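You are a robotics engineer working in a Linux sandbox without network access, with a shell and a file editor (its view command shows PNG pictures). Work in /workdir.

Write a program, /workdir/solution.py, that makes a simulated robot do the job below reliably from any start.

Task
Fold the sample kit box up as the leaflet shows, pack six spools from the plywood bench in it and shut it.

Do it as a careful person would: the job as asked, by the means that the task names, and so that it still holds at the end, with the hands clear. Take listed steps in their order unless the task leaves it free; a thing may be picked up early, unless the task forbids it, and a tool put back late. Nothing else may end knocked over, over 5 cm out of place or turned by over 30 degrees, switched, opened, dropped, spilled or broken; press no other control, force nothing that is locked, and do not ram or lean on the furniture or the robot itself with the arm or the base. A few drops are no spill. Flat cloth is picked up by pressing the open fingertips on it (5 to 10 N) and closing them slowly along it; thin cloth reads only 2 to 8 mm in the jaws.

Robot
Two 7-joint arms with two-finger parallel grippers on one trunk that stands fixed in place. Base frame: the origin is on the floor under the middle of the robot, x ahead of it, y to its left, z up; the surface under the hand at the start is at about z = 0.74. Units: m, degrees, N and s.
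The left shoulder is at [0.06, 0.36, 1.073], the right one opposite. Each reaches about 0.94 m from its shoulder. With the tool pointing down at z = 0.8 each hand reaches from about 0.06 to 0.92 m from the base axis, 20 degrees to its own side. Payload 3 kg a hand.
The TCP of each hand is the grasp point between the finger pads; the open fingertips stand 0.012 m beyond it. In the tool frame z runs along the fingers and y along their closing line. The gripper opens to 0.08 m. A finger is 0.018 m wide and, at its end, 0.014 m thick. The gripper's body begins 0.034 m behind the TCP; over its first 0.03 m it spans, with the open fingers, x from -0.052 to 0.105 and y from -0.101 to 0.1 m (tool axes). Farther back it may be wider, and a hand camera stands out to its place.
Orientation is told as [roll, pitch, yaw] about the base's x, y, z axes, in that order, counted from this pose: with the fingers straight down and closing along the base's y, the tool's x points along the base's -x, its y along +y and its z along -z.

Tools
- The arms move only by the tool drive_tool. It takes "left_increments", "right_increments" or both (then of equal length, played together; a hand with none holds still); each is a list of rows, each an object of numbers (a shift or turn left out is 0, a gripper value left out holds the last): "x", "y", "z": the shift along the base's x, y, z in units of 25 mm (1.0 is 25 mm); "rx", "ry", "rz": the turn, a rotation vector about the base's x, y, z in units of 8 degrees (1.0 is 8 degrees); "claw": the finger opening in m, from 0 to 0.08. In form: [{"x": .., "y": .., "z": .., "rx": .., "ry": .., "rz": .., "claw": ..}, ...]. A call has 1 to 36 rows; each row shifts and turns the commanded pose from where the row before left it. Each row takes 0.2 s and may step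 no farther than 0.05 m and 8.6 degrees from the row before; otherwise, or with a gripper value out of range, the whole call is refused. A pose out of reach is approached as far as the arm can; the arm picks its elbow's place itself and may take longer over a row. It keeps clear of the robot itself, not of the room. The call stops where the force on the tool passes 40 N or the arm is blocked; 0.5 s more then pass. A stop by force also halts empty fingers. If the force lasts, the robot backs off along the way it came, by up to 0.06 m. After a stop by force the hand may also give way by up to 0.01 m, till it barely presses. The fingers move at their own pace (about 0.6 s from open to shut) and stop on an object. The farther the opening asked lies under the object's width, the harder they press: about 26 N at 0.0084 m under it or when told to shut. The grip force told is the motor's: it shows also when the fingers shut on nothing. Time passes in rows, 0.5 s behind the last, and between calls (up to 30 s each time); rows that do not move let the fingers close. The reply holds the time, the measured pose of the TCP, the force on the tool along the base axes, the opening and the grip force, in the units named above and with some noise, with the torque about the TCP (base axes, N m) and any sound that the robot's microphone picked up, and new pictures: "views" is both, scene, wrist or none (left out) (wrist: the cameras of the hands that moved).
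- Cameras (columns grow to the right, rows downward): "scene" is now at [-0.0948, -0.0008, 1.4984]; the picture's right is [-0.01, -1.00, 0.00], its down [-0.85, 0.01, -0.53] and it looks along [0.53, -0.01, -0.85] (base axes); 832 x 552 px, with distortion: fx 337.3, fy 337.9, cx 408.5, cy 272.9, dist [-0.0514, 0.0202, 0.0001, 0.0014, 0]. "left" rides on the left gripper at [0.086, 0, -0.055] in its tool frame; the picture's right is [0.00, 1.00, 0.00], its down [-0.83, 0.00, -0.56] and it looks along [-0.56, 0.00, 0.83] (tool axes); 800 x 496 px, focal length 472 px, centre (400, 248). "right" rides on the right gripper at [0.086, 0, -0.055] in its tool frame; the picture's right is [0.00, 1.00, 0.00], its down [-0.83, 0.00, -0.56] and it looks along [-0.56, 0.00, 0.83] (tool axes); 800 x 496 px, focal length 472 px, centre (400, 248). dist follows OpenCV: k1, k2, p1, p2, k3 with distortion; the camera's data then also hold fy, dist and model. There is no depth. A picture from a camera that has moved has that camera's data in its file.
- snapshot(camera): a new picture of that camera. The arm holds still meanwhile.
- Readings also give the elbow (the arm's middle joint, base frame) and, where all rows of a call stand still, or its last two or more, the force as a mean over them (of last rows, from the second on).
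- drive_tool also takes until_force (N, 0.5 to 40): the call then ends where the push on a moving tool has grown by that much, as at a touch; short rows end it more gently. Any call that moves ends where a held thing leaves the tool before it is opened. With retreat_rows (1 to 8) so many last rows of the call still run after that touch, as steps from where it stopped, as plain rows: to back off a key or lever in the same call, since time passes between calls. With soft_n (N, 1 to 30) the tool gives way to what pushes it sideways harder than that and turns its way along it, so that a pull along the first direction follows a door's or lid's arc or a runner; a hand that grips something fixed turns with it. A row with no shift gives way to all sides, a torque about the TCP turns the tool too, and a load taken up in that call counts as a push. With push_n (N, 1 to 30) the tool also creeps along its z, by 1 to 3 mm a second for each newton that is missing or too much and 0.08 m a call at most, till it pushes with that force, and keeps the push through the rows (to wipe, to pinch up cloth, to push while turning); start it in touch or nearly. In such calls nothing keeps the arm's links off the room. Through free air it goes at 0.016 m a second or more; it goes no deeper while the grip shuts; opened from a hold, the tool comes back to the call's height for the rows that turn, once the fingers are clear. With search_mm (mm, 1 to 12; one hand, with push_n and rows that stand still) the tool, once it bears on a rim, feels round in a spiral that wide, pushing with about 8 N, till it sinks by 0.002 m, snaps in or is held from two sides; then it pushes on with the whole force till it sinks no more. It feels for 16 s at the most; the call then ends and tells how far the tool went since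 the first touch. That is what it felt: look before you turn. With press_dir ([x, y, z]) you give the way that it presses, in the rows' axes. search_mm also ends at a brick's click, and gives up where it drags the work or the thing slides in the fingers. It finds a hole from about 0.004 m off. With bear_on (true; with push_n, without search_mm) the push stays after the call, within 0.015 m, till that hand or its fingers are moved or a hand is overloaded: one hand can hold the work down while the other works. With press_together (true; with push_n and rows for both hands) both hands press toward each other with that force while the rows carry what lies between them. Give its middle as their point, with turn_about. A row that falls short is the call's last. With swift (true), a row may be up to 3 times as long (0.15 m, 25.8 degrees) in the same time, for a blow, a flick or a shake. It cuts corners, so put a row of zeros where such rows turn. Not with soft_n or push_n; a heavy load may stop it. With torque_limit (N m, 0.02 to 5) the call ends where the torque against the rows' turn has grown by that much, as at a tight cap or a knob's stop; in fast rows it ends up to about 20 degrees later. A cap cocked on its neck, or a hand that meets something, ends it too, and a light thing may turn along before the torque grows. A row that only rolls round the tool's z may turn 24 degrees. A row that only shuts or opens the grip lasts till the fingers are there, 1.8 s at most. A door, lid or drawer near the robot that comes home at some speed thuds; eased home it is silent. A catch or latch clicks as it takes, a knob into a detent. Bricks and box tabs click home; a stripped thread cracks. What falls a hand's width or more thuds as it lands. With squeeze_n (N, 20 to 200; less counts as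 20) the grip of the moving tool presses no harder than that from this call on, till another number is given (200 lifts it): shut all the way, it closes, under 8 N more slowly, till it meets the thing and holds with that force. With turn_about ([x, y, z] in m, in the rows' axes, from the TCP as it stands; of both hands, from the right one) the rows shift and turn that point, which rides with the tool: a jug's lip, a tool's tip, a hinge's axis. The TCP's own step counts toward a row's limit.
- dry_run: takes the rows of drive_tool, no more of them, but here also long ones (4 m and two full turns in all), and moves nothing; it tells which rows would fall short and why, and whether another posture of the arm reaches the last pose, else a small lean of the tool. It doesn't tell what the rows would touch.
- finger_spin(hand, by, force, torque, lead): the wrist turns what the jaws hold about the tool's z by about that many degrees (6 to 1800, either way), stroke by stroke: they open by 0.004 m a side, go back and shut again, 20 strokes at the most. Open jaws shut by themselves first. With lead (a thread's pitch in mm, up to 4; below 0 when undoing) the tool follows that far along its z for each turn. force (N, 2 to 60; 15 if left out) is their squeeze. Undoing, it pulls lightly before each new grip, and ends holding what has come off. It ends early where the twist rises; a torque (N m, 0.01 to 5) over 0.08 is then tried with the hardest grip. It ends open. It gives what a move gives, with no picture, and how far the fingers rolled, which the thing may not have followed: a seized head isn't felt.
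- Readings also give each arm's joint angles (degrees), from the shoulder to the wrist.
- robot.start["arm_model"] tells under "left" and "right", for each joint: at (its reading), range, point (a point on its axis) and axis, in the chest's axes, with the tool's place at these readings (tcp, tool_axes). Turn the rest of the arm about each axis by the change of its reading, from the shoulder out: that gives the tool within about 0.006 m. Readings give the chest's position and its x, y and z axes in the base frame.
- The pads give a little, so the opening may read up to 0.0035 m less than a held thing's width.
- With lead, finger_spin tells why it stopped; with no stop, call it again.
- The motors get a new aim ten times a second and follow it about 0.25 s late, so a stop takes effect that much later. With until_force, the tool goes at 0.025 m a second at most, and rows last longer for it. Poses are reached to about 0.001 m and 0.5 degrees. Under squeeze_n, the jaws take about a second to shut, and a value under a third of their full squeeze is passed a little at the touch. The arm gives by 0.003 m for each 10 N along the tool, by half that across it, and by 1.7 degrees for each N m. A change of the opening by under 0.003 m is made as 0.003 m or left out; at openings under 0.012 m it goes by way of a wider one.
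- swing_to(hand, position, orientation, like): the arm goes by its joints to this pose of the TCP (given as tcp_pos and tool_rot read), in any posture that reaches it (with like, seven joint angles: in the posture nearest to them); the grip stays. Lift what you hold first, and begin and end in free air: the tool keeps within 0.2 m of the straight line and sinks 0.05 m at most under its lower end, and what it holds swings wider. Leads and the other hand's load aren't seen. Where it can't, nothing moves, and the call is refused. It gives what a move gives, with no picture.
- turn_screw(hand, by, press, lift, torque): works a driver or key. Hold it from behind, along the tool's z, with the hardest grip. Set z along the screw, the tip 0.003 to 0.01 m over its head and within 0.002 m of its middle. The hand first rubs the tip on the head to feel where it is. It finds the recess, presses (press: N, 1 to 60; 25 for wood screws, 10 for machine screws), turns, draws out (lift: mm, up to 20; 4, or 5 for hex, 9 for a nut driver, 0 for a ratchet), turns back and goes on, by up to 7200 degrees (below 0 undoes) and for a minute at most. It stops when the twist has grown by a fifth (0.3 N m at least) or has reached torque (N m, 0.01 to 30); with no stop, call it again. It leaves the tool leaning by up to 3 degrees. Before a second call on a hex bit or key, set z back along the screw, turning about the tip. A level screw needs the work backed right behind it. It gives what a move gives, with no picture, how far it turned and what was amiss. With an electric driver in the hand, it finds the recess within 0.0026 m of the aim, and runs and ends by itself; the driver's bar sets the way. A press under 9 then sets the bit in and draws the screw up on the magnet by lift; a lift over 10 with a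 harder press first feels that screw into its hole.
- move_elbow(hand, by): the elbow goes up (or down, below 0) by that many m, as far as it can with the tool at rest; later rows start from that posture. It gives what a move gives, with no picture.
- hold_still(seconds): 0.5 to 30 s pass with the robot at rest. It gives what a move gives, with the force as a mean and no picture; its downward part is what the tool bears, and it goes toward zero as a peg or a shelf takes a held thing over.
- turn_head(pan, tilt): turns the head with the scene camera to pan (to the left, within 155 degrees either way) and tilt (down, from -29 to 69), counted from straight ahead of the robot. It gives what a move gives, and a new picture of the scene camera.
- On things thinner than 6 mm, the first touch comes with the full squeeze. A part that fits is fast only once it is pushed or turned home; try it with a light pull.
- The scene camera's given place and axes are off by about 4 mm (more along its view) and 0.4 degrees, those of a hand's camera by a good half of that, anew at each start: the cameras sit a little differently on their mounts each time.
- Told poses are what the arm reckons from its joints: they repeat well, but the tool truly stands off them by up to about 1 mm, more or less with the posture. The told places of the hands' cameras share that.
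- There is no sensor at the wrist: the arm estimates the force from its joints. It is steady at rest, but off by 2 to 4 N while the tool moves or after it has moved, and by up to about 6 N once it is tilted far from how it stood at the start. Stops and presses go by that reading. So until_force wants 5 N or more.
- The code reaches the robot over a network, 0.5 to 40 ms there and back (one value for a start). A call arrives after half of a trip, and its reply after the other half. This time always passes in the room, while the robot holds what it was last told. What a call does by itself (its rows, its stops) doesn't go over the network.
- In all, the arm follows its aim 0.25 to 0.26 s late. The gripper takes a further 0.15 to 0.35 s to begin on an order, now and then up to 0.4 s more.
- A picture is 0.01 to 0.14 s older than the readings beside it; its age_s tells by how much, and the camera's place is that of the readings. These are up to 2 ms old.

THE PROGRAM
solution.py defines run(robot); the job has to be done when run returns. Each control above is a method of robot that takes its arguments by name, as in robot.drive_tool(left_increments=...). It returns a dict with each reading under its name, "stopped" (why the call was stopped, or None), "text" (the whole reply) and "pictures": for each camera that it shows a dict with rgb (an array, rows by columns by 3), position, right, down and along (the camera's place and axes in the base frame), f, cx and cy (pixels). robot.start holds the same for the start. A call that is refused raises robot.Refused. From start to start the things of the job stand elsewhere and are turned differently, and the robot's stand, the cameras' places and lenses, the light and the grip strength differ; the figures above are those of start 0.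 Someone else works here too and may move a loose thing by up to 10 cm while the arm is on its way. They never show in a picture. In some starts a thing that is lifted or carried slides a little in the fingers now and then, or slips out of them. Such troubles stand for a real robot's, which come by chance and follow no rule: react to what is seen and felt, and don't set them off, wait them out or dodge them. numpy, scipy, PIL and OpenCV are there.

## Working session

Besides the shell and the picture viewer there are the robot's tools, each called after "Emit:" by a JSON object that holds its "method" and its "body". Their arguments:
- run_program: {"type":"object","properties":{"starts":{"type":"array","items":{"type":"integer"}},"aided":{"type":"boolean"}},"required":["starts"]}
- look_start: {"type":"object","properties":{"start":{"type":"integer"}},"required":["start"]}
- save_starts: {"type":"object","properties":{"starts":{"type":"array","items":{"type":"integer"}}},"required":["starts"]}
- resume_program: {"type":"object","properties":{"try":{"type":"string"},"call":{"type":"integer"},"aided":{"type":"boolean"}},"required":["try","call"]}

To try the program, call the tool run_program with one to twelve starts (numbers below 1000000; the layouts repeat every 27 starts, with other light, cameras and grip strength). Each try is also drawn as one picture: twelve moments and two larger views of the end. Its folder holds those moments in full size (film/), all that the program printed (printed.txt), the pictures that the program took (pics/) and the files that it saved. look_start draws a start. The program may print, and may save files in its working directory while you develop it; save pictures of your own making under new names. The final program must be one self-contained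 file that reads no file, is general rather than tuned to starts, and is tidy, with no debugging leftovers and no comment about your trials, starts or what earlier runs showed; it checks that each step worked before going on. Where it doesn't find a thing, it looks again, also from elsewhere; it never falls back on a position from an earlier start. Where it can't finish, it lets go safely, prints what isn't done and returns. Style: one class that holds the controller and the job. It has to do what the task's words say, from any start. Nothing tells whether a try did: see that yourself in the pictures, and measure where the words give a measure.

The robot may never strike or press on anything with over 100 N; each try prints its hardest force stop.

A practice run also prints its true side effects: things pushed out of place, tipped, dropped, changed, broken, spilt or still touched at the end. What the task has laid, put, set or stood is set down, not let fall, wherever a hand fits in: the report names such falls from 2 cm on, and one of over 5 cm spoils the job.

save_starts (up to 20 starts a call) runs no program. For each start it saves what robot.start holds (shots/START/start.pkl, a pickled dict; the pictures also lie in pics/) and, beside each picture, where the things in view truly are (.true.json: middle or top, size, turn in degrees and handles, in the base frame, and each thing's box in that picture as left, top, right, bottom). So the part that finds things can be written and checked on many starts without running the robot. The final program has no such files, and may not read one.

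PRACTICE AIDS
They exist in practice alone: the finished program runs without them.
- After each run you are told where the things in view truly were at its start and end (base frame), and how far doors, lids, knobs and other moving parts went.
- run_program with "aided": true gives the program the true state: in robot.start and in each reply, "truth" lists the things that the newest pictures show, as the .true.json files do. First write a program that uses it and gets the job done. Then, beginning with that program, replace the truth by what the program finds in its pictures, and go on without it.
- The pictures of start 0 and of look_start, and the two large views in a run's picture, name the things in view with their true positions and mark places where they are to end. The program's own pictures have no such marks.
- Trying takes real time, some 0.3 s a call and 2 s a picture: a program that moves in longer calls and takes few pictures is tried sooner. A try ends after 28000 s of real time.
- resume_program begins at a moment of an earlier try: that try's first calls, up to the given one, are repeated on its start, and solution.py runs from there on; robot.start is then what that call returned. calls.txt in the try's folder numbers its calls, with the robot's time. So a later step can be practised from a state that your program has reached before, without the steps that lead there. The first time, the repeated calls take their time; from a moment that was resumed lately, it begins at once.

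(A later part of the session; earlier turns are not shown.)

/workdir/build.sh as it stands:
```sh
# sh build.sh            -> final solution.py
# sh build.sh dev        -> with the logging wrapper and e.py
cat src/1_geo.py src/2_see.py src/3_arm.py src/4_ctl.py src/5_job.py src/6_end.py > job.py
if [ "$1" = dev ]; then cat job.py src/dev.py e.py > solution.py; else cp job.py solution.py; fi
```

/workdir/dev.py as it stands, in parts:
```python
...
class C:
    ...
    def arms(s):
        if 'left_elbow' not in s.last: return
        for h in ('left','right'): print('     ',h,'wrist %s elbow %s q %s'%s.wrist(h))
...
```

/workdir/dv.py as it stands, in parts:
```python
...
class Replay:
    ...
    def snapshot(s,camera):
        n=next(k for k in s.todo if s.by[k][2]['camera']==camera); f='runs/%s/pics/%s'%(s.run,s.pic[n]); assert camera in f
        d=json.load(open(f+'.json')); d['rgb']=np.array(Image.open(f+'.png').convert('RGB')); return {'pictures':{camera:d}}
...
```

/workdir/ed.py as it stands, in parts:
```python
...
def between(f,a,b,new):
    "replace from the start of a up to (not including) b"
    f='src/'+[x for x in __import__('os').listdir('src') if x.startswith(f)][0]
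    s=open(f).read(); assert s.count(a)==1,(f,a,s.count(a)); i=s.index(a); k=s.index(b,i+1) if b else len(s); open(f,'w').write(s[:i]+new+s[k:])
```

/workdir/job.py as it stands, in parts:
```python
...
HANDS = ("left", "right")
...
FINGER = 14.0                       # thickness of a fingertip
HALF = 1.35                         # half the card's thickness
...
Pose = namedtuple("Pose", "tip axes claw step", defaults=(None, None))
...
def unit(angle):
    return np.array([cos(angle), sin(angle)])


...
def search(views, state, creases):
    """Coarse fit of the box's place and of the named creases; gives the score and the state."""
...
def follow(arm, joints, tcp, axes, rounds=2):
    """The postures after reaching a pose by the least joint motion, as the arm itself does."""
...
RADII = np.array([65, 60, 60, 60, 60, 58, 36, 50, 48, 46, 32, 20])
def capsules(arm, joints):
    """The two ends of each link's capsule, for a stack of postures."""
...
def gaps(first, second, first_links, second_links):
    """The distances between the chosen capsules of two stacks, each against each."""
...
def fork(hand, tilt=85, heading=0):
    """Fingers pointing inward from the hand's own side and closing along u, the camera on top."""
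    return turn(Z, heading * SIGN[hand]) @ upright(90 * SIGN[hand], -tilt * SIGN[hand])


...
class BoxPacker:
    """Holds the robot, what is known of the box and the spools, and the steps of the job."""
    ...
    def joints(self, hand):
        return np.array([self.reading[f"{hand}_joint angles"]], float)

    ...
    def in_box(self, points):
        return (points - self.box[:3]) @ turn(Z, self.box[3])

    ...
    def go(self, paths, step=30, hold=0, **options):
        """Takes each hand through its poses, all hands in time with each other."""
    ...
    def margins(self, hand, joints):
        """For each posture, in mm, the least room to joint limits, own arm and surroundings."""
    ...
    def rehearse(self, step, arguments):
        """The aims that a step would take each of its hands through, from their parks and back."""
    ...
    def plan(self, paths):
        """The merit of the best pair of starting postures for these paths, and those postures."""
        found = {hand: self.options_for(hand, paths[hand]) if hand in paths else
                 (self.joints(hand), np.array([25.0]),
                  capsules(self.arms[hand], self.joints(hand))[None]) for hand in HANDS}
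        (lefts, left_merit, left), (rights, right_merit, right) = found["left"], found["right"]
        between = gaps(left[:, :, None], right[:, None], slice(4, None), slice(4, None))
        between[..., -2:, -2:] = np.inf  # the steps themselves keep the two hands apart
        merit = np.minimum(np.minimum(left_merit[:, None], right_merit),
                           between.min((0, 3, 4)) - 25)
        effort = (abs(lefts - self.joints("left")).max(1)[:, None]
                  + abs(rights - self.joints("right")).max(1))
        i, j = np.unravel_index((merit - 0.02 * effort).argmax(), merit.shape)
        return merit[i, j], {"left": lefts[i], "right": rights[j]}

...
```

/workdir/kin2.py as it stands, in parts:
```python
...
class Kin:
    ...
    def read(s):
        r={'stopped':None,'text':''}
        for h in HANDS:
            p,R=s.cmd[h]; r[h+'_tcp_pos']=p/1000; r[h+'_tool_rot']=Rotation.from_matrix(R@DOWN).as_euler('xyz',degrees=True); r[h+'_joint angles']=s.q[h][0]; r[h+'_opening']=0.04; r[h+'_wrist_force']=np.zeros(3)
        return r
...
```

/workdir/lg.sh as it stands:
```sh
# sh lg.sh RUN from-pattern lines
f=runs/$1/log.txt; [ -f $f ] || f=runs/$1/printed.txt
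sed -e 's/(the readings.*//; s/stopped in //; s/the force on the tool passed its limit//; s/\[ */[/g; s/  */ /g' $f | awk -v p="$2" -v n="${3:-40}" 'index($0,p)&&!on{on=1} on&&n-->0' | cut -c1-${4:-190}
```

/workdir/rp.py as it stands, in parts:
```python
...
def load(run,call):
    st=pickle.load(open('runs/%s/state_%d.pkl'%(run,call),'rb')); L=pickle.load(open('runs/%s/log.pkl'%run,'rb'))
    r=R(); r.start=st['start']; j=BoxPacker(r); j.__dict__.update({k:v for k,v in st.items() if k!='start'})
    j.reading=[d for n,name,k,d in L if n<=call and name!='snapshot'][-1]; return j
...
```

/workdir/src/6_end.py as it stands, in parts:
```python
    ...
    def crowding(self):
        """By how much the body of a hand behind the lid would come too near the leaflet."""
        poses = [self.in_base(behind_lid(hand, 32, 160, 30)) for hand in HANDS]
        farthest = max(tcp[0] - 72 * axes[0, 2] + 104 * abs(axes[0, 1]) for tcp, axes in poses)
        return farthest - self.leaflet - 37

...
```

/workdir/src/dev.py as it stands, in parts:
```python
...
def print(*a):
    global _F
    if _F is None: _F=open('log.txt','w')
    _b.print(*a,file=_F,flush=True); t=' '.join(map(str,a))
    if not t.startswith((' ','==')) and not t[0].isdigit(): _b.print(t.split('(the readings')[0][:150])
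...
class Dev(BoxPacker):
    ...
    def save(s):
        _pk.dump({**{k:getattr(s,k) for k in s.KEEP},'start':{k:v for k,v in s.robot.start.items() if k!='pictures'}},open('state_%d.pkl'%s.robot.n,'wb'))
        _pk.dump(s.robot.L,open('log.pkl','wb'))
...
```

```bash
cd /workdir; cat > tmp/m4.py <<'EOF'
import sys,pickle,numpy as np
sys.path.insert(0,'/workdir')
from job import *
np.set_printoptions(suppress=True,precision=0,linewidth=200)
run=sys.argv[1]; k=int(sys.argv[2])
st=pickle.load(open(f'runs/{run}/state_{k}.pkl','rb'))
L=pickle.load(open(f'runs/{run}/log.pkl','rb'))
class R: pass
r=R(); r.start=st['start']
j=BoxPacker(r); j.__dict__.update({a:v for a,v in st.items() if a!='start'})
for c in map(int,sys.argv[3:]):
    d=[x for x in L if x[0]==c][0][3]
    j.reading=d
    l,r_=[capsules(j.arms[h],j.joints(h)) for h in HANDS]
    g=gaps(l,r_,slice(0,None),slice(0,None))[0]
    i=np.unravel_index(g.argmin(),g.shape)
    print(c,'arm-arm',g.min().round(),i,[j.margins(h,j.joints(h))[0][:,0] for h in HANDS])
EOF
python3 tmp/m4.py 067_start239 197 206 210 230 234 254 258 259 260; python3 tmp/m4.py 068_start401 209 215 219 220 221 223;python3 tmp/m4.py 068_start391 207 213 217 218 219 221 250;  python3 tmp/m4.py 060_start24 193 196 200 201
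```

```text
206 arm-arm 23.0 (np.int64(4), np.int64(7)) [array([116., 357.,  91., -11., 428., 182.]), array([109., 269., 154., 315., 607., 450.])]
210 arm-arm 23.0 (np.int64(4), np.int64(7)) [array([113., 359.,  81., -14., 428., 182.]), array([109., 269., 149., 314., 608., 451.])]
230 arm-arm 26.0 (np.int64(4), np.int64(9)) [array([115., 358.,  89., -11., 428., 183.]), array([ 94., 268., 154., 314., 533., 467.])]
234 arm-arm 26.0 (np.int64(4), np.int64(9)) [array([112., 359.,  79., -14., 428., 184.]), array([ 91., 269., 148., 313., 537., 466.])]
254 arm-arm 24.0 (np.int64(4), np.int64(9)) [array([115., 358.,  90., -11., 429., 183.]), array([ 94., 268., 154., 315., 534., 465.])]
258 arm-arm 53.0 (np.int64(4), np.int64(9)) [array([ 99., 363.,  40., -26., 429., 184.]), array([ 61., 293.,  71., 289., 575., 466.])]
259 arm-arm 62.0 (np.int64(4), np.int64(6)) [array([109., 356.,  47.,  61., 429., 209.]), array([ 61., 293.,  72., 289., 575., 466.])]
260 arm-arm 40.0 (np.int64(10), np.int64(10)) [array([120., 336.,  49.,  98., 451., 232.]), array([ 61., 293.,  72., 288., 576., 466.])]
215 arm-arm 46.0 (np.int64(4), np.int64(9)) [array([140., 346.,  90.,  20., 402., 166.]), array([105., 255., 154., 346., 539., 453.])]
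219 arm-arm 79.0 (np.int64(4), np.int64(9)) [array([121., 355.,  40.,   3., 405., 167.]), array([ 68., 283.,  71., 320., 583., 453.])]
220 arm-arm 85.0 (np.int64(10), np.int64(10)) [array([132., 337.,  48.,  92., 399., 193.]), array([ 68., 283.,  72., 320., 583., 452.])]
221 arm-arm 63.0 (np.int64(10), np.int64(10)) [array([132., 316.,  47.,  95., 414., 222.]), array([ 69., 283.,  72., 318., 582., 454.])]
223 arm-arm 42.0 (np.int64(10), np.int64(10)) [array([145., 305.,  49., 132., 413., 213.]), array([ 70., 283.,  71., 317., 584., 453.])]
213 arm-arm 155.0 (np.int64(10), np.int64(10)) [array([110., 347.,  89.,  20., 171.,  63.]), array([113., 254., 154., 342., 543., 498.])]
217 arm-arm 152.0 (np.int64(10), np.int64(10)) [array([ 92., 356.,  38.,   0., 177.,  65.]), array([ 74., 284.,  71., 315., 580., 498.])]
218 arm-arm 85.0 (np.int64(10), np.int64(10)) [array([ 95., 330.,  47.,  93., 152.,  49.]), array([ 74., 284.,  71., 314., 581., 498.])]
219 arm-arm 57.0 (np.int64(10), np.int64(10)) [array([ 98., 320.,  46., 109., 157.,  52.]), array([ 75., 284.,  71., 314., 581., 498.])]
221 arm-arm 41.0 (np.int64(10), np.int64(10)) [array([101., 311.,  48., 130., 149.,  49.]), array([ 75., 284.,  71., 311., 581., 498.])]
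250 arm-arm 42.0 (np.int64(10), np.int64(10)) [array([106., 290.,  48., 161., 138.,  46.]), array([ 92., 254.,  71., 335., 590., 509.])]
196 arm-arm 29.0 (np.int64(7), np.int64(4)) [array([ 51., 239., 153., 320., 625., 307.]), array([117., 365.,  88., -12., 436., 677.])]
200 arm-arm 73.0 (np.int64(9), np.int64(4)) [array([ 50., 260.,  70., 291., 633., 307.]), array([100., 372.,  40., -28., 437., 678.])]
201 arm-arm 84.0 (np.int64(10), np.int64(10)) [array([ 50., 260.,  70., 291., 633., 307.]), array([113., 364.,  48.,  54., 433., 676.])]
```

```bash
cd /workdir; cat > tmp/m5.py <<'EOF'
import sys,pickle,glob,re,numpy as np
sys.path.insert(0,'/workdir')
from job import *
np.set_printoptions(suppress=True,precision=0,linewidth=200)
def load(run,k):
    st=pickle.load(open(f'runs/{run}/state_{k}.pkl','rb'))
    L=pickle.load(open(f'runs/{run}/log.pkl','rb'))
    class R: pass
    r=R(); r.start=st['start']
    j=BoxPacker(r); j.__dict__.update({a:v for a,v in st.items() if a!='start'})
    j.reading=[x for x in L if x[0]<=k and 'left_tcp_pos' in x[3]][-1][3]
    return j
if __name__=='__main__':
  for run,k,h in (('068_start401',209,'left'),('068_start391',207,'left')):
    j=load(run,k)
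    for slant in (40,30):
        paths=j.rehearse(j.fold_wing,(h,slant,0)); m,p=j.plan(paths)
        q=p[h][None]; best=None
        for i,(tcp,axes) in enumerate(paths[h]):
            q=follow(j.arms[h],q,tcp,axes); M,links=j.margins(h,q)
            if best is None or M[3,0]<best[0]: best=(M[3,0],i,links[0],j.in_box(tcp))
        links=best[2]
        ahead=links[4:,:,[0,2]]-(j.leaflet,j.box[2]); d=-(ahead@unit(-20))-RADII[4:,None]
        print(run,slant,m.round(),best[0].round(),best[1],best[3]); 
        for n in range(8):
            for e in range(2):
                if d[n,e]<15: print('    link',n+4,links[n+4,e],d[n,e].round(),'dy',(links[n+4,e,1]-j.box[1]).round())
EOF
python3 tmp/m5.py; cat > tmp/m6.py <<'EOF'
import pickle,glob,json,numpy as np
seen={}
for f in glob.glob('runs/*/log.pkl'):
    s=int(f.split('start')[1].split('/')[0])%27
    if s in seen: continue
    try: L=pickle.load(open(f,'rb'))
    except Exception: continue
    b=None
    for n,name,k,d in L:
        T=d.get('truth') or []
        if isinstance(T,dict): T=T.get('things',[])
        for x in T:
            if x['name']=='sample kit box' and b is None: b=x
            if 'leaflet' in x['name'] and b: seen[s]=(x,b)
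        if s in seen: break
for f in glob.glob('shots/*/**/*.true.json',recursive=True):
    s=int(f.split('/')[1])%27
    T=json.load(open(f)); T=T if isinstance(T,list) else T.get('things',[])
    l=[x for x in T if 'leaflet' in x['name']]; b=[x for x in T if x['name']=='sample kit box']
    if l and b and s not in seen: seen[s]=(l[0],b[0])
for s,(x,b) in sorted(seen.items()): print(s,x['centre'],x.get('size'),x['yaw'],'box',b['centre'][:2],b['yaw']+90,'dy',round(x['centre'][1]-b['centre'][1],3))
EOF
python3 tmp/m6.py
```

```text
068_start401 40 -29.0 -29.0 31 [ 96. 115.  98.]
    link 9 [776. 271. 859.] -34.0 dy 202.0
068_start401 30 -8.0 -8.0 30 [ 97. 119.  98.]
    link 9 [753. 310. 859.] -13.0 dy 241.0
068_start391 40 -28.0 -28.0 31 [ 96. 115.  98.]
    link 9 [822. 243. 860.] -33.0 dy 214.0
068_start391 30 -5.0 -5.0 30 [ 97. 119.  98.]
    link 9 [798. 281. 860.] -10.0 dy 252.0Traceback (most recent call last):
  File "/workdir/tmp/m6.py", line 9, in <module>
    for n,name,k,d in L:
        ^^^^^^^^^^
ValueError: not enough values to unpack (expected 4, got 3)
```

```bash
cd /workdir; sed -i 's/    for n,name,k,d in L:/    for *_,d in L:/' tmp/m6.py; python3 tmp/m6.py; grep -h -o "box leaflet middle[^;]*" runs/*/*.txt | sort | uniq | head
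```

```text
0 [0.785, -0.007, 0.873] [0.42, 0.193, 0.265] -90.0 box [0.395, -0.022] 6.0 dy 0.015
1 [0.934, 0.034, 0.873] [0.42, 0.193, 0.265] -90.0 box [0.498, 0.046] 7.0 dy -0.012
2 [0.929, -0.033, 0.873] [0.42, 0.193, 0.265] -88.0 box [0.486, -0.128] 16.0 dy 0.095
3 [0.889, 0.07, 0.873] [0.42, 0.193, 0.265] -90.0 box [0.493, 0.03] 2.0 dy 0.04
4 [0.782, -0.044, 0.873] [0.42, 0.193, 0.265] -90.0 box [0.399, -0.04] 4.0 dy -0.004
5 [0.839, 0.02, 0.873] [0.42, 0.193, 0.265] -90.0 box [0.418, 0.0] 20.0 dy 0.02
6 [0.789, -0.03, 0.873] [0.42, 0.193, 0.265] -90.0 box [0.375, 0.012] 15.0 dy -0.042
7 [0.979, 0.001, 0.873] [0.42, 0.193, 0.265] -89.0 box [0.576, 0.013] 5.0 dy -0.012
8 [0.882, -0.064, 0.873] [0.42, 0.193, 0.265] -91.0 box [0.466, -0.116] -7.0 dy 0.052
9 [0.833, -0.073, 0.873] [0.42, 0.193, 0.265] -90.0 box [0.446, -0.106] 3.0 dy 0.033
10 [0.839, -0.08, 0.873] [0.42, 0.193, 0.265] -90.0 box [0.421, -0.043] -8.0 dy -0.037
11 [0.784, -0.102, 0.873] [0.42, 0.193, 0.265] -90.0 box [0.38, -0.089] 11.0 dy -0.013
12 [0.839, -0.08, 0.873] [0.42, 0.193, 0.265] -90.0 box [0.428, -0.055] -13.0 dy -0.025
13 [0.928, 0.029, 0.873] [0.42, 0.193, 0.265] -90.0 box [0.495, 0.022] -19.0 dy 0.007
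```

```bash
cd /workdir; cat > tmp/m7.py <<'EOF'
import glob,re,collections
S=collections.defaultdict(list)
for f in sorted(glob.glob('runs/0[56][0-9]_*/log.txt')):
    if int(f[5:8])<56: continue
    t=open(f).read().split('\n')
    for i,l in enumerate(t):
        m=re.match(r"  fold_wing\['(\w+)', (\d+), (\d)\]",l)
        if not m: continue
        stop=0
        for x in t[i+1:]:
            if '40 N' in x: stop+=1
            k=re.search(r' [lr]w=(-?\d+)\(',x)
            if k and 'fit@' in x and 'BW=' in x: S[int(m.group(2))].append((int(k.group(1)),stop,f[5:-8],m.group(1),m.group(3))); break
for s,v in sorted(S.items()):
    print(s,len(v),'fails',[x for x in v if x[0]<80],'stops',[x for x in v if x[1] and x[0]>=80])
EOF
python3 tmp/m7.py
```

```text
20 24 fails [(0, 2, '067_start239', 'left', '0'), (0, 2, '067_start239', 'left', '1'), (42, 1, '068_start391', 'left', '0'), (54, 1, '068_start401', 'left', '0')] stops []
30 21 fails [(65, 1, '060_start20', 'left', '0'), (79, 0, '061_start117', 'right', '0'), (50, 1, '062_start117', 'right', '0')] stops []
40 54 fails [(57, 0, '068_start391', 'left', '1')] stops []
```

```bash
cd /workdir; sh lg.sh 060_start20 "== folding the left wing" 22 160; sh lg.sh 060_start20 "== folding the lid's left wing" 22 160;  sh lg.sh 062_start117 "fold_wing" 24 160
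```

```text
== folding the lid's left wing (call 203, t358)
 fold_wing['left', 30, 0] merits[-13, 12]
206 t369 L[199.5 171.4 107.7] F[-2 2 -4] o29.6 R[-30.4 -11.8 85.9] F[2 -1 0] o70.0 
 fit@209 ok 320/352 [391.8 11.1 740.8 -8.6]
210 t373 L[199.7 171.5 58.8] F[-1 2 -3] o29.6 R[-30. -11.7 3.2] F[-2 -4 22] o70.0 
211 t378 L[95.9 109.9 96.7] F[2 4 -5] o29.2 (r F[-1 -4 22]) 
212 t383 L[62.1 83. 96. ] F[0 3 -6] o29.6 STOP row 22 (right hand): at 40 N 
213 t384 (l F[0 3 -7]) R[-28.8 -12. 3.5] F[1 -3 24] o70.0 
214 t386 L[65.2 74. 95.7] F[-1 12 -3] o16.8 (r F[2 -4 24]) 
215 t392 L[65.3 73. 96.4] F[-1 10 -2] o11.6 (r F[2 -5 24]) 
216 t397 wait (l F[-1 10 -2]) (r F[2 -5 24]) 
217 t402 L[133.7 71.1 119.4] F[-1 2 -5] o80.0 (r F[2 -4 24]) 
218 t404 L[132.8 164.8 160.1] F[-1 2 -4] o80.0 (r F[3 -4 24]) 
219 t405 R[-29.2 -12.5 89.2] F[2 0 0] o70.0 
220 t407 L[39.2 247. 249.2] F[-2 1 -5] o80.0 R[116.4 -234.6 237.7] F[0 0 0] o70.0 
224 t416 L[40.1 260. 238.4] F[-2 1 2] o80.0 R[114.6 -234.5 238.2] F[2 0 1] o80.0 
 fit@227 ok 1131/1258 [368.5 -9. 740.8 -2.3] BW=45(?)[56/68] LID=1(?)[52/56] lw=65(?)[153/164]
 fold_wing['left', 40, 1] merits[25]
233 t429 L[146.1 160.2 156. ] F[-1 2 -5] o80.0 R[-30.2 -12.8 86.1] F[3 -2 1] o70.0 
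 fit@236 ok 649/711 [367.9 -9.8 740.8 -2.3]
237 t433 L[145.4 160. 105.9] F[-2 0 -5] o80.0 R[-29.6 -11.7 3.3] F[-2 -4 23] o70.0 
238 t439 L[55.8 95.1 96.2] F[1 1 -5] o40.0 (r F[-1 -3 22]) 
 fold_wing['right', 30, 0] merits[10, 25]
205 t361 L[-30.4 11.7 85.5] F[-1 0 0] o69.6 R[198.9 -170.2 109.7] F[1 -1 -4] o29.7 
 fit@208 ok 334/384 [453.3 -106.8 740.9 2.3] err[-0.7 1.2 0.3] t0
209 t365 L[-30.5 11.5 3.2] F[-4 3 17] o69.6 R[198.5 -170.8 60. ] F[1 0 -4] o29.7 
210 t366 L[-30.6 11.4 3.1] F[-4 4 20] o69.6 
211 t371 (l F[-3 3 19]) R[95.3 -109.3 96.4] F[4 0 -7] o29.4 
212 t375 R[60.7 -84.3 95.7] F[3 -1 -6] o29.7 STOP row 22 (left hand): at 40 N 
213 t376 L[-28.6 12.2 3.1] F[-4 3 16] o69.6 
214 t379 (l F[0 3 17]) R[64.6 -72.1 96.7] F[1 -7 -7] o15.8 
215 t380 (l F[-1 3 18]) R[65. -71.9 97.2] F[2 -6 -5] o7.6 
216 t385 wait (l F[-1 3 18]) (r F[2 -6 -5]) 
217 t391 (l F[1 3 19]) R[133. -72.2 119.3] F[1 -3 -6] o79.9 
218 t393 (l F[3 2 17]) R[133.3 -164.6 159.6] F[3 -1 -5] o79.9 
219 t394 L[-25.1 14. 5.2] F[-2 -1 -1] o69.6 
220 t395 L[-25.2 14.4 89.8] F[-1 0 0] o69.6 
221 t397 L[29.6 248.4 237.5] F[0 0 1] o69.6 R[6. -239.6 248.7] F[2 0 -6] o79.9 
228 t408 L[26.4 248.2 237.8] F[-2 -1 0] o79.5 R[6.5 -251.6 238.1] F[0 1 0] o79.9 
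 fit@231 ok***** 1060/1180 [430.8 -78.6 740.9 -0.3] err[-0.2 0.4 -0.3] t0 BW=33(?)[55/60] LID=-2(-2)[15/20] rw=50(50)[152/174]
 spools 6 err[1.8 0.9 1.8 1.4 3.4 2.4] true 6 tilts [0, 0, 0, 0, 0, 0]
 fold_wing['right', 40, 1] merits[22]
237 t422 L[-30.5 11.8 85.7] F[-1 -1 -1] o69.6 R[208. -171.1 92.8] F[1 0 -3] o30.0 
 fit@240 ok 314/392 [429.9 -77.9 740.9 -0.3] err[-1.1 1.1 -0.3] t0
241 t425 L[-29.6 11.7 2.8] F[-5 2 18] o69.3 R[208.1 -171.3 43.2] F[1 0 -3] o30.0 
242 t427 L[-29.6 11.7 2.7] F[-6 2 21] o69.3 
```

```bash
cd /workdir; cp e.py tmp/e_run.py; grep -n "FINGER =\|HALF =\|TIP =" src/*.py; cat > e.py <<'EOF'
def run(robot):
    j=Dev(robot,'068_start401',220); j.box[:4]=429.7,70,739.8,-20.2
    hand,slant,s='left',20,1
    def at(corner, heading, claw):
        ahead, out = corner - unit(heading) * claw / 2
        return Pose((71.5 - ahead, s * (89.6 + out), 96.5), fork(hand, 85, -heading), claw)
    def sweeping(angle):
        along = unit(90 - angle)
        radius = np.interp(angle, (70, 120), (15 + 0.15 * slant, 23))
        corner = radius * along + HALF * unit(180 - angle)
        if angle < 90 - slant:
            corner += FINGER * (along - unit(slant))
        give = (np.interp(angle, (0, 12, 60, 90, 145), (7, 11, 10, 6, 0)),
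                -np.interp(angle, (30, 70, 110, 145), (0, 6, 6, 1)))
        return at(corner + give, np.interp(angle, (90 - slant, 125), (slant, 0)),
                  np.interp(angle, (110, 120, 130, 145), (30, 28, 22, 15.5)))
    for a in np.linspace(0,145,15):
        try: j.go({hand:[sweeping(a)]},step=4)
        except Stopped as e: print('  stop',e)
        d=j.robot.snapshot(camera='left')
        T=j.robot.truth
        print('  a=%.0f'%a,{k[15:]:v.get('now') for k,v in T.items() if 'lid' in k or 'back wall' in k},T.get('sample kit box',{}).get('centre'),T.get('sample kit box',{}).get('yaw'))
EOF
sh build.sh dev
```

```text
src/1_geo.py:21:TIP = 12.0                          # fingertips beyond the TCP
src/1_geo.py:22:FINGER = 14.0                       # thickness of a fingertip
src/1_geo.py:23:HALF = 1.35                         # half the card's thickness
```

Emit:
{"method": "resume_program", "body": {"try": "068_start401", "call": 220, "aided": true}}

```text
start 401: the program ran to its end; ended at 415 s after 32 calls; force stops 0; side effects: kit box is still touched; kit box lid is still touched; kit box left dust is still touched; picture: runs/069_start401/film.png
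truly, at the start (base frame, m): sample kit box middle [0.45, 0.061, 0.741], turned -110.0 degrees; spool middle [0.458, 0.317, 0.752], turned -48.0 degrees; sample kit box inside top [0.452, 0.06, 0.743], turned -110.0 degrees; spool middle [0.338, -0.191, 0.752], turned 18.0 degrees; spool middle [0.548, -0.212, 0.752], turned 66.0 degrees; spool middle [0.49, 0.234, 0.752], turned -51.0 degrees; spool middle [0.454, -0.283, 0.752], turned -21.0 degrees; spool middle [0.315, 0.261, 0.752], turned -106.0 degrees; sample kit box right lid wing middle [0.586, -0.102, 0.741], turned to 0.0 degrees (shut 90.0, open 0.0); sample kit box right back ear middle [0.497, -0.079, 0.741], turned to 0.0 degrees (shut 90.0, open 0.0); sample kit box lid flap middle [0.699, -0.03, 0.741], turned to 0.0 degrees (shut 90.0, open 0.0); sample kit box lid middle [0.62, -0.002, 0.741], turned to 0.0 degrees (shut 90.0, open 0.0); sample kit box back wall middle [0.538, 0.029, 0.741], turned to -0.0 degrees (shut 90.0, open 0.0); box leaflet middle [0.839, 0.02, 0.873], turned -90.0 degrees; sample kit box left front ear middle [0.4, 0.202, 0.741], turned to -0.0 degrees (shut 90.0, open 0.0); sample kit box left side middle [0.49, 0.169, 0.741], turned to 0.0 degrees (shut 90.0, open 0.0)
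truly, at the end (base frame, m): sample kit box middle [0.417, 0.058, 0.742], turned -106.0 degrees; spool middle [0.458, 0.317, 0.752], turned -48.0 degrees; sample kit box inside top [0.419, 0.057, 0.743], turned -106.0 degrees; spool middle [0.338, -0.191, 0.752], turned 18.0 degrees; spool middle [0.548, -0.212, 0.752], turned 66.0 degrees; spool middle [0.49, 0.234, 0.752], turned -51.0 degrees; spool middle [0.315, 0.261, 0.752], turned -106.0 degrees; sample kit box left lid wing middle [0.511, 0.116, 0.855], turned to 121.6 degrees (shut 90.0, open 0.0); sample kit box front wall middle [0.348, 0.077, 0.763], turned to 89.3 degrees (shut 90.0, open 0.0); sample kit box wall top middle [0.351, 0.076, 0.785], turned to 88.0 degrees (shut 90.0, open 0.0); sample kit box left back ear middle [0.502, 0.107, 0.764], turned to 88.6 degrees (shut 90.0, open 0.0); sample kit box lid middle [0.502, 0.034, 0.851], turned to 4.4 degrees (shut 90.0, open 0.0); sample kit box right side middle [0.392, -0.033, 0.764], turned to 89.8 degrees (shut 90.0, open 0.0); sample kit box lid flap middle [0.512, 0.031, 0.933], turned to 0.1 degrees (shut 90.0, open 0.0); sample kit box right lid wing middle [0.474, -0.068, 0.853], turned to 1.4 degrees (shut 90.0, open 0.0); box leaflet middle [0.841, 0.02, 0.873], turned -90.0 degrees
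truly, parts that move: sample kit box right lid wing turns from 90 (shut) to 0 (open) degrees: 0 at the start, 0 to 6.4 on the way, 1.4 at the end; sample kit box right back ear turns from 90 (shut) to 0 (open) degrees: 0 at the start, -27.9 to 149.4 on the way, 86.1 at the end; sample kit box lid flap turns from 90 (shut) to 0 (open) degrees: 0 at the start, 0 to 0.1 on the way, 0.1 at the end; sample kit box lid turns from 90 (shut) to 0 (open) degrees: 0 at the start, -1.8 to 4.4 on the way, 4.4 at the end; sample kit box back wall turns from 90 (shut) to 0 (open) degrees: -0 at the start, -0.3 to 0.4 on the way, 0.2 at the end; sample kit box left front ear turns from 90 (shut) to 0 (open) degrees: -0 at the start, -27.9 to 150.2 on the way, 89.5 at the end; sample kit box left side turns from 90 (shut) to 0 (open) degrees: 0 at the start, 0 to 146.4 on the way, 89.2 at the end; sample kit box right side turns from 90 (shut) to 0 (open) degrees: 0 at the start, 0 to 146.5 on the way, 89.8 at the end
```

```bash
cd /workdir; sh lg.sh 069_start401 "221" 40 200; python3 - <<'EOF'
from PIL import Image
import glob
fs=sorted(glob.glob('/workdir/runs/069_start401/pics/*_left.png'))[-12:]
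im=Image.new('RGB',(1600,750))
for i,f in enumerate(fs): im.paste(Image.open(f).resize((400,248)),(i%4*400,i//4*250))
im.save('/workdir/tmp/a.png')
EOF
```

```text
221 t398 L[92.9 112.1 95.9] F[3 0 -1] o30.2 (r F[-2 -4 19]) 
 a=0 {'left lid wing': 2.5} [0.43, 0.071, 0.741] -110.0
223 t399 L[84. 111.9 95.5] F[4 1 -4] o30.0 (r F[-2 -5 20]) 
 a=10 {'left lid wing': 8.3} [0.43, 0.071, 0.741] -110.0
225 t400 L[78.8 111.7 95.5] F[7 4 -4] o30.0 (r F[-2 -5 20]) 
 a=21 {'left lid wing': 11.7} [0.43, 0.071, 0.742] -109.0
227 t401 L[73.9 110.9 95.2] F[6 6 -4] o30.0 (r F[-2 -6 22]) 
 a=31 {'left lid wing': 16.1} [0.43, 0.071, 0.743] -109.0
229 t402 L[69.3 105.8 95.1] F[6 6 -4] o30.0 (r F[-2 -6 21]) 
 a=41 {'left lid wing': 34.5} [0.43, 0.071, 0.742] -109.0
231 t403 L[64.8 100. 95.2] F[5 6 -6] o30.2 (r F[-2 -5 21]) 
 a=52 {'left lid wing': 50.9} [0.43, 0.071, 0.742] -110.0
233 t404 L[62. 93.9 95.3] F[4 6 -5] o30.2 (r F[-2 -6 20]) 
 a=62 {'left lid wing': 65.0} [0.43, 0.071, 0.742] -110.0
235 t405 L[61.2 90.1 94.9] F[5 9 -4] o30.2 (r F[0 -7 22]) 
 a=72 {'left lid wing': 73.8} [0.43, 0.07, 0.742] -110.0
237 t406 L[60.7 89.1 94.8] F[5 8 -6] o30.2 (r F[0 -7 22]) 
 a=83 {'left lid wing': 80.2} [0.431, 0.07, 0.742] -110.0
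239 t407 L[60.4 85.5 95.4] F[3 8 -4] o30.2 (r F[-1 -7 21]) 
 a=93 {'left lid wing': 96.8} [0.431, 0.069, 0.741] -110.0
241 t408 L[60.4 81.4 96.3] F[1 8 -2] o30.5 (r F[1 -7 21]) 
 a=104 {'left lid wing': 110.2} [0.431, 0.069, 0.741] -111.0
243 t408 L[61.9 77.4 96.7] F[1 6 -2] o30.5 (r F[1 -6 20]) 
 a=114 {'left lid wing': 112.7} [0.431, 0.069, 0.741] -111.0
245 t410 L[62.2 76.3 96.2] F[3 6 -3] o26.7 (r F[0 -7 21]) 
 a=124 {'left lid wing': 119.2} [0.431, 0.069, 0.741] -110.0
247 t412 L[63.6 74.8 95.9] F[2 1 -4] o20.8 STOP row 1 (left hand): the held thing left the tool; the commanded pose is now the measured one
248 t412 R[-30.2 -11.9 4.9] F[1 -3 3] o69.9 
249 t413 L[64.2 72.9 97.1] F[2 4 -4] o20.8 
 a=135 {'left lid wing': 115.3} [0.417, 0.059, 0.742] -105.0
251 t415 L[65.3 71.1 97.2] F[1 4 -3] o17.0 
 a=145 {'left lid wing': 121.6} [0.417, 0.058, 0.742] -106.0
```

View /workdir/tmp/a.png

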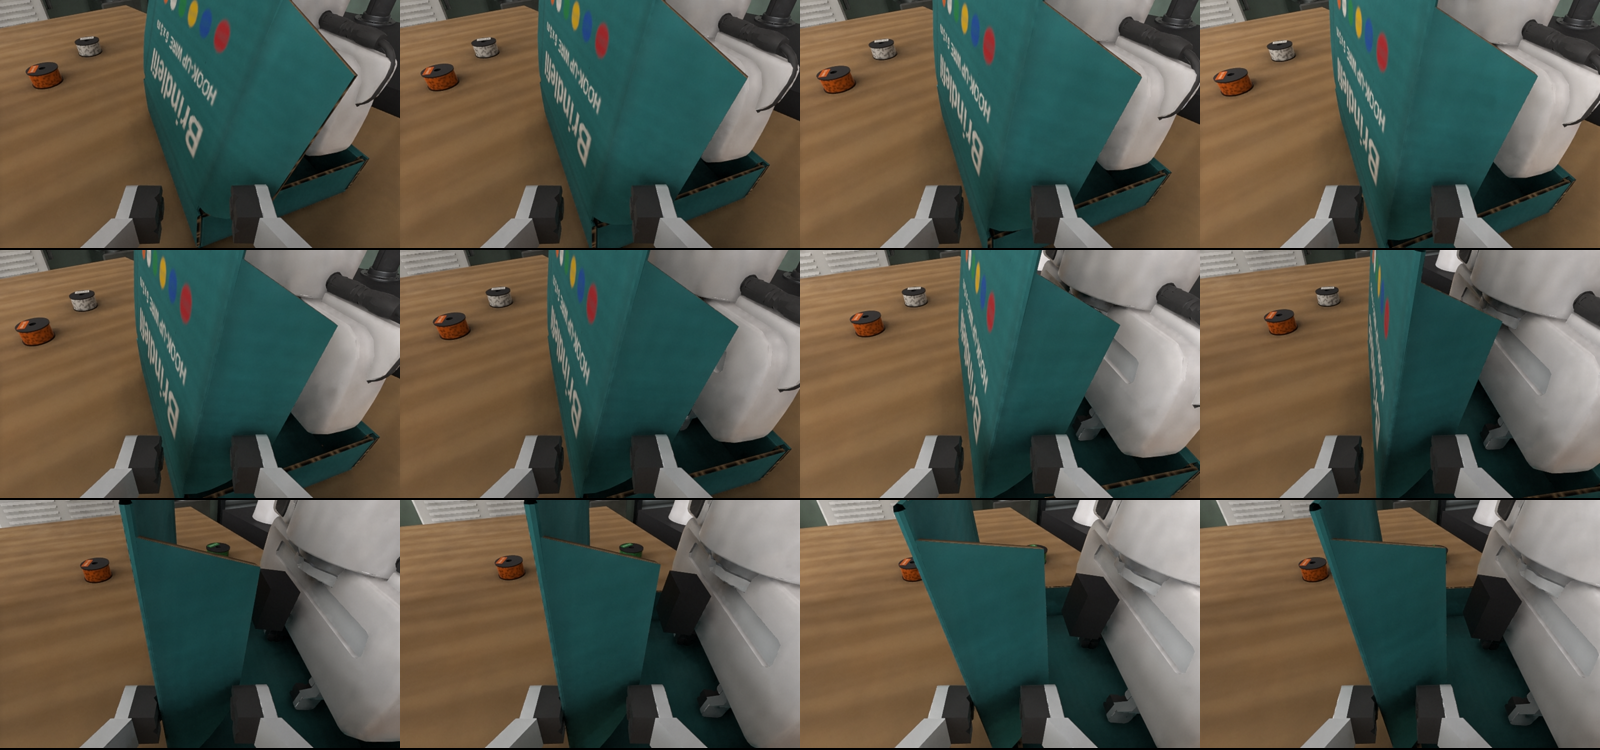

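```bash
cd /workdir; cp tmp/e_run.py e.py; python3 - <<'EOF'
def rep(p,a,b):
    s=open(p).read()
    assert s.count(a)==1,a
    open(p,'w').write(s.replace(a,b))
rep('src/6_end.py',"farthest - self.leaflet - 37","farthest - self.leaflet - 28")
rep('src/4_ctl.py','''        merit = np.minimum(np.minimum(left_merit[:, None], right_merit),
                           between.min((0, 3, 4)) - 25)
''','''        apart = np.minimum(between.min((0, 3, 4)) - 25, 25)
        merit = np.minimum(np.minimum(left_merit[:, None], right_merit), apart)
''')
rep('src/4_ctl.py',"(merit - 0.02 * effort).argmax()","(merit + 0.3 * apart - 0.02 * effort).argmax()")
EOF
sh build.sh dev; awk 'length>100' job.py; python3 -c "
print([(s,s%27) for s in (428,429,410,418,411,417,423,424,407,427,416,412)])"
```

```text
[(428, 23), (429, 24), (410, 5), (418, 13), (411, 6), (417, 12), (423, 18), (424, 19), (407, 2), (427, 22), (416, 11), (412, 7)]
```

Emit:
{"method": "run_program", "body": {"starts": [428,429,410,418,411,417,423,424,407,427,416,412]}}

```text
start 428: the program ran to its end; ended at 840 s after 459 calls; force stops 0; side effects: none; picture: runs/070_start428/film.png
truly, at the start (base frame, m): sample kit box middle [0.45, 0.061, 0.741], turned -110.0 degrees; spool middle [0.458, 0.317, 0.752], turned -48.0 degrees; sample kit box inside top [0.452, 0.06, 0.743], turned -110.0 degrees; spool middle [0.338, -0.191, 0.752], turned 18.0 degrees; spool middle [0.548, -0.212, 0.752], turned 66.0 degrees; spool middle [0.49, 0.234, 0.752], turned -51.0 degrees; spool middle [0.454, -0.283, 0.752], turned -21.0 degrees; spool middle [0.315, 0.261, 0.752], turned -106.0 degrees; sample kit box left side middle [0.49, 0.169, 0.741], turned to 0.0 degrees (shut 90.0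, open 0.0); sample kit box left front ear middle [0.4, 0.202, 0.741], turned to -0.0 degrees (shut 90.0, open 0.0); sample kit box right lid wing middle [0.586, -0.102, 0.741], turned to 0.0 degrees (shut 90.0, open 0.0); sample kit box left back ear middle [0.577, 0.137, 0.741], turned to 0.0 degrees (shut 90.0, open 0.0); sample kit box right back ear middle [0.497, -0.079, 0.741], turned to 0.0 degrees (shut 90.0, open 0.0); sample kit box lid flap middle [0.699, -0.03, 0.741], turned to 0.0 degrees (shut 90.0, open 0.0); sample kit box lid middle [0.62, -0.002, 0.741], turned to 0.0 degrees (shut 90.0, open 0.0); sample kit box front wall middle [0.362, 0.093, 0.741], turned to -0.0 degrees (shut 90.0, open 0.0)
truly, at the end (base frame, m): sample kit box middle [0.418, 0.07, 0.741], turned -111.0 degrees; sample kit box inside top [0.419, 0.069, 0.743], turned -111.0 degrees; sample kit box right back ear middle [0.457, -0.02, 0.763], turned to 89.3 degrees (shut 90.0, open 0.0); sample kit box left side middle [0.451, 0.158, 0.763], turned to 89.6 degrees (shut 90.0, open 0.0); sample kit box left lid wing middle [0.454, 0.15, 0.765], turned to 97.0 degrees (shut 90.0, open 0.0); sample kit box right lid wing middle [0.391, -0.014, 0.765], turned to 94.8 degrees (shut 90.0, open 0.0); sample kit box right side middle [0.384, -0.018, 0.763], turned to 89.7 degrees (shut 90.0, open 0.0); sample kit box back wall middle [0.486, 0.044, 0.763], turned to 87.3 degrees (shut 90.0, open 0.0); sample kit box wall top middle [0.354, 0.094, 0.785], turned to 89.1 degrees (shut 90.0, open 0.0); sample kit box lid middle [0.424, 0.067, 0.781], turned to 95.3 degrees (shut 90.0, open 0.0); sample kit box inner wall middle [0.357, 0.093, 0.764], turned to 89.9 degrees (shut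 90.0, open 0.0); sample kit box front wall middle [0.351, 0.096, 0.763], turned to 89.3 degrees (shut 90.0, open 0.0); sample kit box lid flap middle [0.362, 0.091, 0.761], turned to 84.2 degrees (shut 90.0, open 0.0); box leaflet middle [0.84, 0.02, 0.873], turned -90.0 degrees
truly, parts that move: sample kit box left side turns from 90 (shut) to 0 (open) degrees: 0 at the start, 0 to 146.3 on the way, 89.6 at the end; sample kit box left front ear turns from 90 (shut) to 0 (open) degrees: -0 at the start, -27.9 to 150 on the way, 89.5 at the end; sample kit box right lid wing turns from 90 (shut) to 0 (open) degrees: 0 at the start, 0 to 164.1 on the way, 94.8 at the end; sample kit box left back ear turns from 90 (shut) to 0 (open) degrees: 0 at the start, -12.7 to 149 on the way, 89.3 at the end; sample kit box right back ear turns from 90 (shut) to 0 (open) degrees: 0 at the start, -12.9 to 149.9 on the way, 89.3 at the end; sample kit box lid flap turns from 90 (shut) to 0 (open) degrees: 0 at the start, 0 to 115.2 on the way, 84.2 at the end; sample kit box lid turns from 90 (shut) to 0 (open) degrees: 0 at the start, -1.5 to 95.3 on the way, 95.3 at the end; sample kit box front wall turns from 90 (shut) to 0 (open) degrees: -0 at the start, -0 to 91.1 on the way, 89.3 at the end
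While carrying a spool: stopped in row 4 (right hand): the held thing left the tool; the commanded pose is now the measured one
packing spool 6: the spool has slipped out of the grip
The box is folded, packed and shut.
end call 459 t840 cpu92

start 429: the program ran to its end; ended at 816 s after 451 calls; force stops 0; side effects: none; picture: runs/070_start429/film.png
truly, at the start (base frame, m): sample kit box middle [0.453, -0.022, 0.741], turned -67.0 degrees; spool middle [0.399, -0.329, 0.752], turned -25.0 degrees; sample kit box inside top [0.455, -0.021, 0.743], turned -67.0 degrees; spool middle [0.446, 0.196, 0.752], turned -19.0 degrees; spool middle [0.374, -0.224, 0.752], turned -16.0 degrees; spool middle [0.296, 0.17, 0.752], turned -61.0 degrees; spool middle [0.522, -0.226, 0.752], turned 39.0 degrees; spool middle [0.552, 0.239, 0.752], turned -95.0 degrees; sample kit box left lid wing middle [0.581, 0.148, 0.741], turned to 0.0 degrees (shut 90.0, open 0.0); sample kit box lid flap middle [0.697, 0.082, 0.741], turned to 0.0 degrees (shut 90.0, open 0.0); sample kit box lid middle [0.62, 0.05, 0.741], turned to 0.0 degrees (shut 90.0, open 0.0); sample kit box left back ear middle [0.493, 0.121, 0.741], turned to 0.0 degrees (shut 90.0, open 0.0); sample kit box right side middle [0.499, -0.128, 0.741], turned to 0.0 degrees (shut 90.0, open 0.0); sample kit box right back ear middle [0.584, -0.091, 0.741], turned to 0.0 degrees (shut 90.0, open 0.0); sample kit box back wall middle [0.539, 0.015, 0.741], turned to -0.0 degrees (shut 90.0, open 0.0); sample kit box right front ear middle [0.411, -0.166, 0.741], turned to -0.0 degrees (shut 90.0, open 0.0)
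truly, at the end (base frame, m): sample kit box middle [0.395, -0.04, 0.741], turned -69.0 degrees; sample kit box inside top [0.397, -0.04, 0.743], turned -69.0 degrees; sample kit box left back ear middle [0.435, 0.049, 0.763], turned to 89.3 degrees (shut 90.0, open 0.0); sample kit box right side middle [0.428, -0.129, 0.763], turned to 89.6 degrees (shut 90.0, open 0.0); sample kit box right lid wing middle [0.431, -0.122, 0.765], turned to 91.2 degrees (shut 90.0, open 0.0); sample kit box left lid wing middle [0.369, 0.043, 0.765], turned to 98.4 degrees (shut 90.0, open 0.0); sample kit box left side middle [0.362, 0.048, 0.763], turned to 89.8 degrees (shut 90.0, open 0.0); sample kit box back wall middle [0.463, -0.015, 0.763], turned to 87.3 degrees (shut 90.0, open 0.0); sample kit box lid middle [0.402, -0.038, 0.782], turned to 95.2 degrees (shut 90.0, open 0.0); sample kit box wall top middle [0.331, -0.065, 0.785], turned to 87.8 degrees (shut 90.0, open 0.0); sample kit box inner wall middle [0.335, -0.063, 0.764], turned to 91.2 degrees (shut 90.0, open 0.0); sample kit box lid flap middle [0.339, -0.062, 0.761], turned to 84.3 degrees (shut 90.0, open 0.0); sample kit box front wall middle [0.328, -0.066, 0.763], turned to 89.3 degrees (shut 90.0, open 0.0)
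truly, parts that move: sample kit box left lid wing turns from 90 (shut) to 0 (open) degrees: 0 at the start, -0.2 to 168.6 on the way, 98.4 at the end; sample kit box lid flap turns from 90 (shut) to 0 (open) degrees: 0 at the start, 0 to 114.8 on the way, 84.3 at the end; sample kit box lid turns from 90 (shut) to 0 (open) degrees: 0 at the start, -2.3 to 95.2 on the way, 95.2 at the end; sample kit box left back ear turns from 90 (shut) to 0 (open) degrees: 0 at the start, -12.9 to 149.1 on the way, 89.3 at the end; sample kit box right side turns from 90 (shut) to 0 (open) degrees: 0 at the start, 0 to 146.7 on the way, 89.6 at the end; sample kit box right back ear turns from 90 (shut) to 0 (open) degrees: 0 at the start, -13.1 to 150.5 on the way, 89.3 at the end; sample kit box back wall turns from 90 (shut) to 0 (open) degrees: -0 at the start, -2.8 to 90.6 on the way, 87.3 at the end; sample kit box right front ear turns from 90 (shut) to 0 (open) degrees: -0 at the start, -28.3 to 149.8 on the way, 89.5 at the end
The box is folded, packed and shut.
end call 451 t816 cpu86

start 410: the program ran to its end; ended at 812 s after 445 calls; force stops 1, the hardest at 40 N; side effects: none; picture: runs/070_start410/film.png
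truly, at the start (base frame, m): sample kit box middle [0.418, 0.0, 0.741], turned -70.0 degrees; spool middle [0.502, -0.192, 0.752], turned 44.0 degrees; sample kit box inside top [0.42, 0.0, 0.743], turned -70.0 degrees; spool middle [0.331, -0.187, 0.752], turned 3.0 degrees; spool middle [0.509, 0.251, 0.752], turned -78.0 degrees; spool middle [0.419, 0.307, 0.752], turned -28.0 degrees; spool middle [0.409, -0.194, 0.752], turned 4.0 degrees; spool middle [0.349, 0.224, 0.752], turned -112.0 degrees; sample kit box left lid wing middle [0.556, 0.162, 0.741], turned to 0.0 degrees (shut 90.0, open 0.0); sample kit box left back ear middle [0.466, 0.14, 0.741], turned to 0.0 degrees (shut 90.0, open 0.0); sample kit box lid flap middle [0.668, 0.09, 0.741], turned to 0.0 degrees (shut 90.0, open 0.0); sample kit box lid middle [0.589, 0.061, 0.741], turned to 0.0 degrees (shut 90.0, open 0.0); sample kit box right back ear middle [0.545, -0.077, 0.741], turned to 0.0 degrees (shut 90.0, open 0.0); sample kit box back wall middle [0.506, 0.031, 0.741], turned to -0.0 degrees (shut 90.0, open 0.0); sample kit box right lid wing middle [0.627, -0.037, 0.741], turned to 0.0 degrees (shut 90.0, open 0.0); sample kit box left side middle [0.379, 0.108, 0.741], turned to 0.0 degrees (shut 90.0, open 0.0)
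truly, at the end (base frame, m): sample kit box middle [0.378, 0.002, 0.741], turned -78.0 degrees; sample kit box inside top [0.379, 0.002, 0.743], turned -78.0 degrees; sample kit box left back ear middle [0.429, 0.084, 0.763], turned to 89.3 degrees (shut 90.0, open 0.0); sample kit box right side middle [0.398, -0.09, 0.763], turned to 89.6 degrees (shut 90.0, open 0.0); sample kit box right lid wing middle [0.402, -0.085, 0.765], turned to 89.8 degrees (shut 90.0, open 0.0); sample kit box left lid wing middle [0.364, 0.089, 0.765], turned to 95.0 degrees (shut 90.0, open 0.0); sample kit box left side middle [0.357, 0.093, 0.763], turned to 89.8 degrees (shut 90.0, open 0.0); sample kit box back wall middle [0.449, 0.017, 0.763], turned to 87.2 degrees (shut 90.0, open 0.0); sample kit box lid middle [0.384, 0.003, 0.782], turned to 95.2 degrees (shut 90.0, open 0.0); sample kit box wall top middle [0.311, -0.013, 0.785], turned to 89.2 degrees (shut 90.0, open 0.0); sample kit box inner wall middle [0.314, -0.012, 0.763], turned to 89.9 degrees (shut 90.0, open 0.0); sample kit box lid flap middle [0.319, -0.011, 0.761], turned to 84.3 degrees (shut 90.0, open 0.0); sample kit box front wall middle [0.307, -0.014, 0.763], turned to 89.3 degrees (shut 90.0, open 0.0)
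truly, parts that move: sample kit box left lid wing turns from 90 (shut) to 0 (open) degrees: 0 at the start, -0.2 to 163.1 on the way, 95 at the end; sample kit box left back ear turns from 90 (shut) to 0 (open) degrees: 0 at the start, -14.9 to 149.7 on the way, 89.3 at the end; sample kit box lid flap turns from 90 (shut) to 0 (open) degrees: 0 at the start, 0 to 114.4 on the way, 84.3 at the end; sample kit box lid turns from 90 (shut) to 0 (open) degrees: 0 at the start, -0.4 to 95.2 on the way, 95.2 at the end; sample kit box right back ear turns from 90 (shut) to 0 (open) degrees: 0 at the start, -12.7 to 149.7 on the way, 89.4 at the end; sample kit box back wall turns from 90 (shut) to 0 (open) degrees: -0 at the start, -0.4 to 90.6 on the way, 87.2 at the end; sample kit box right lid wing turns from 90 (shut) to 0 (open) degrees: 0 at the start, 0 to 154.5 on the way, 89.8 at the end; sample kit box left side turns from 90 (shut) to 0 (open) degrees: 0 at the start, 0 to 147.6 on the way, 89.8 at the end
The box is folded, packed and shut.
end call 445 t812 cpu81

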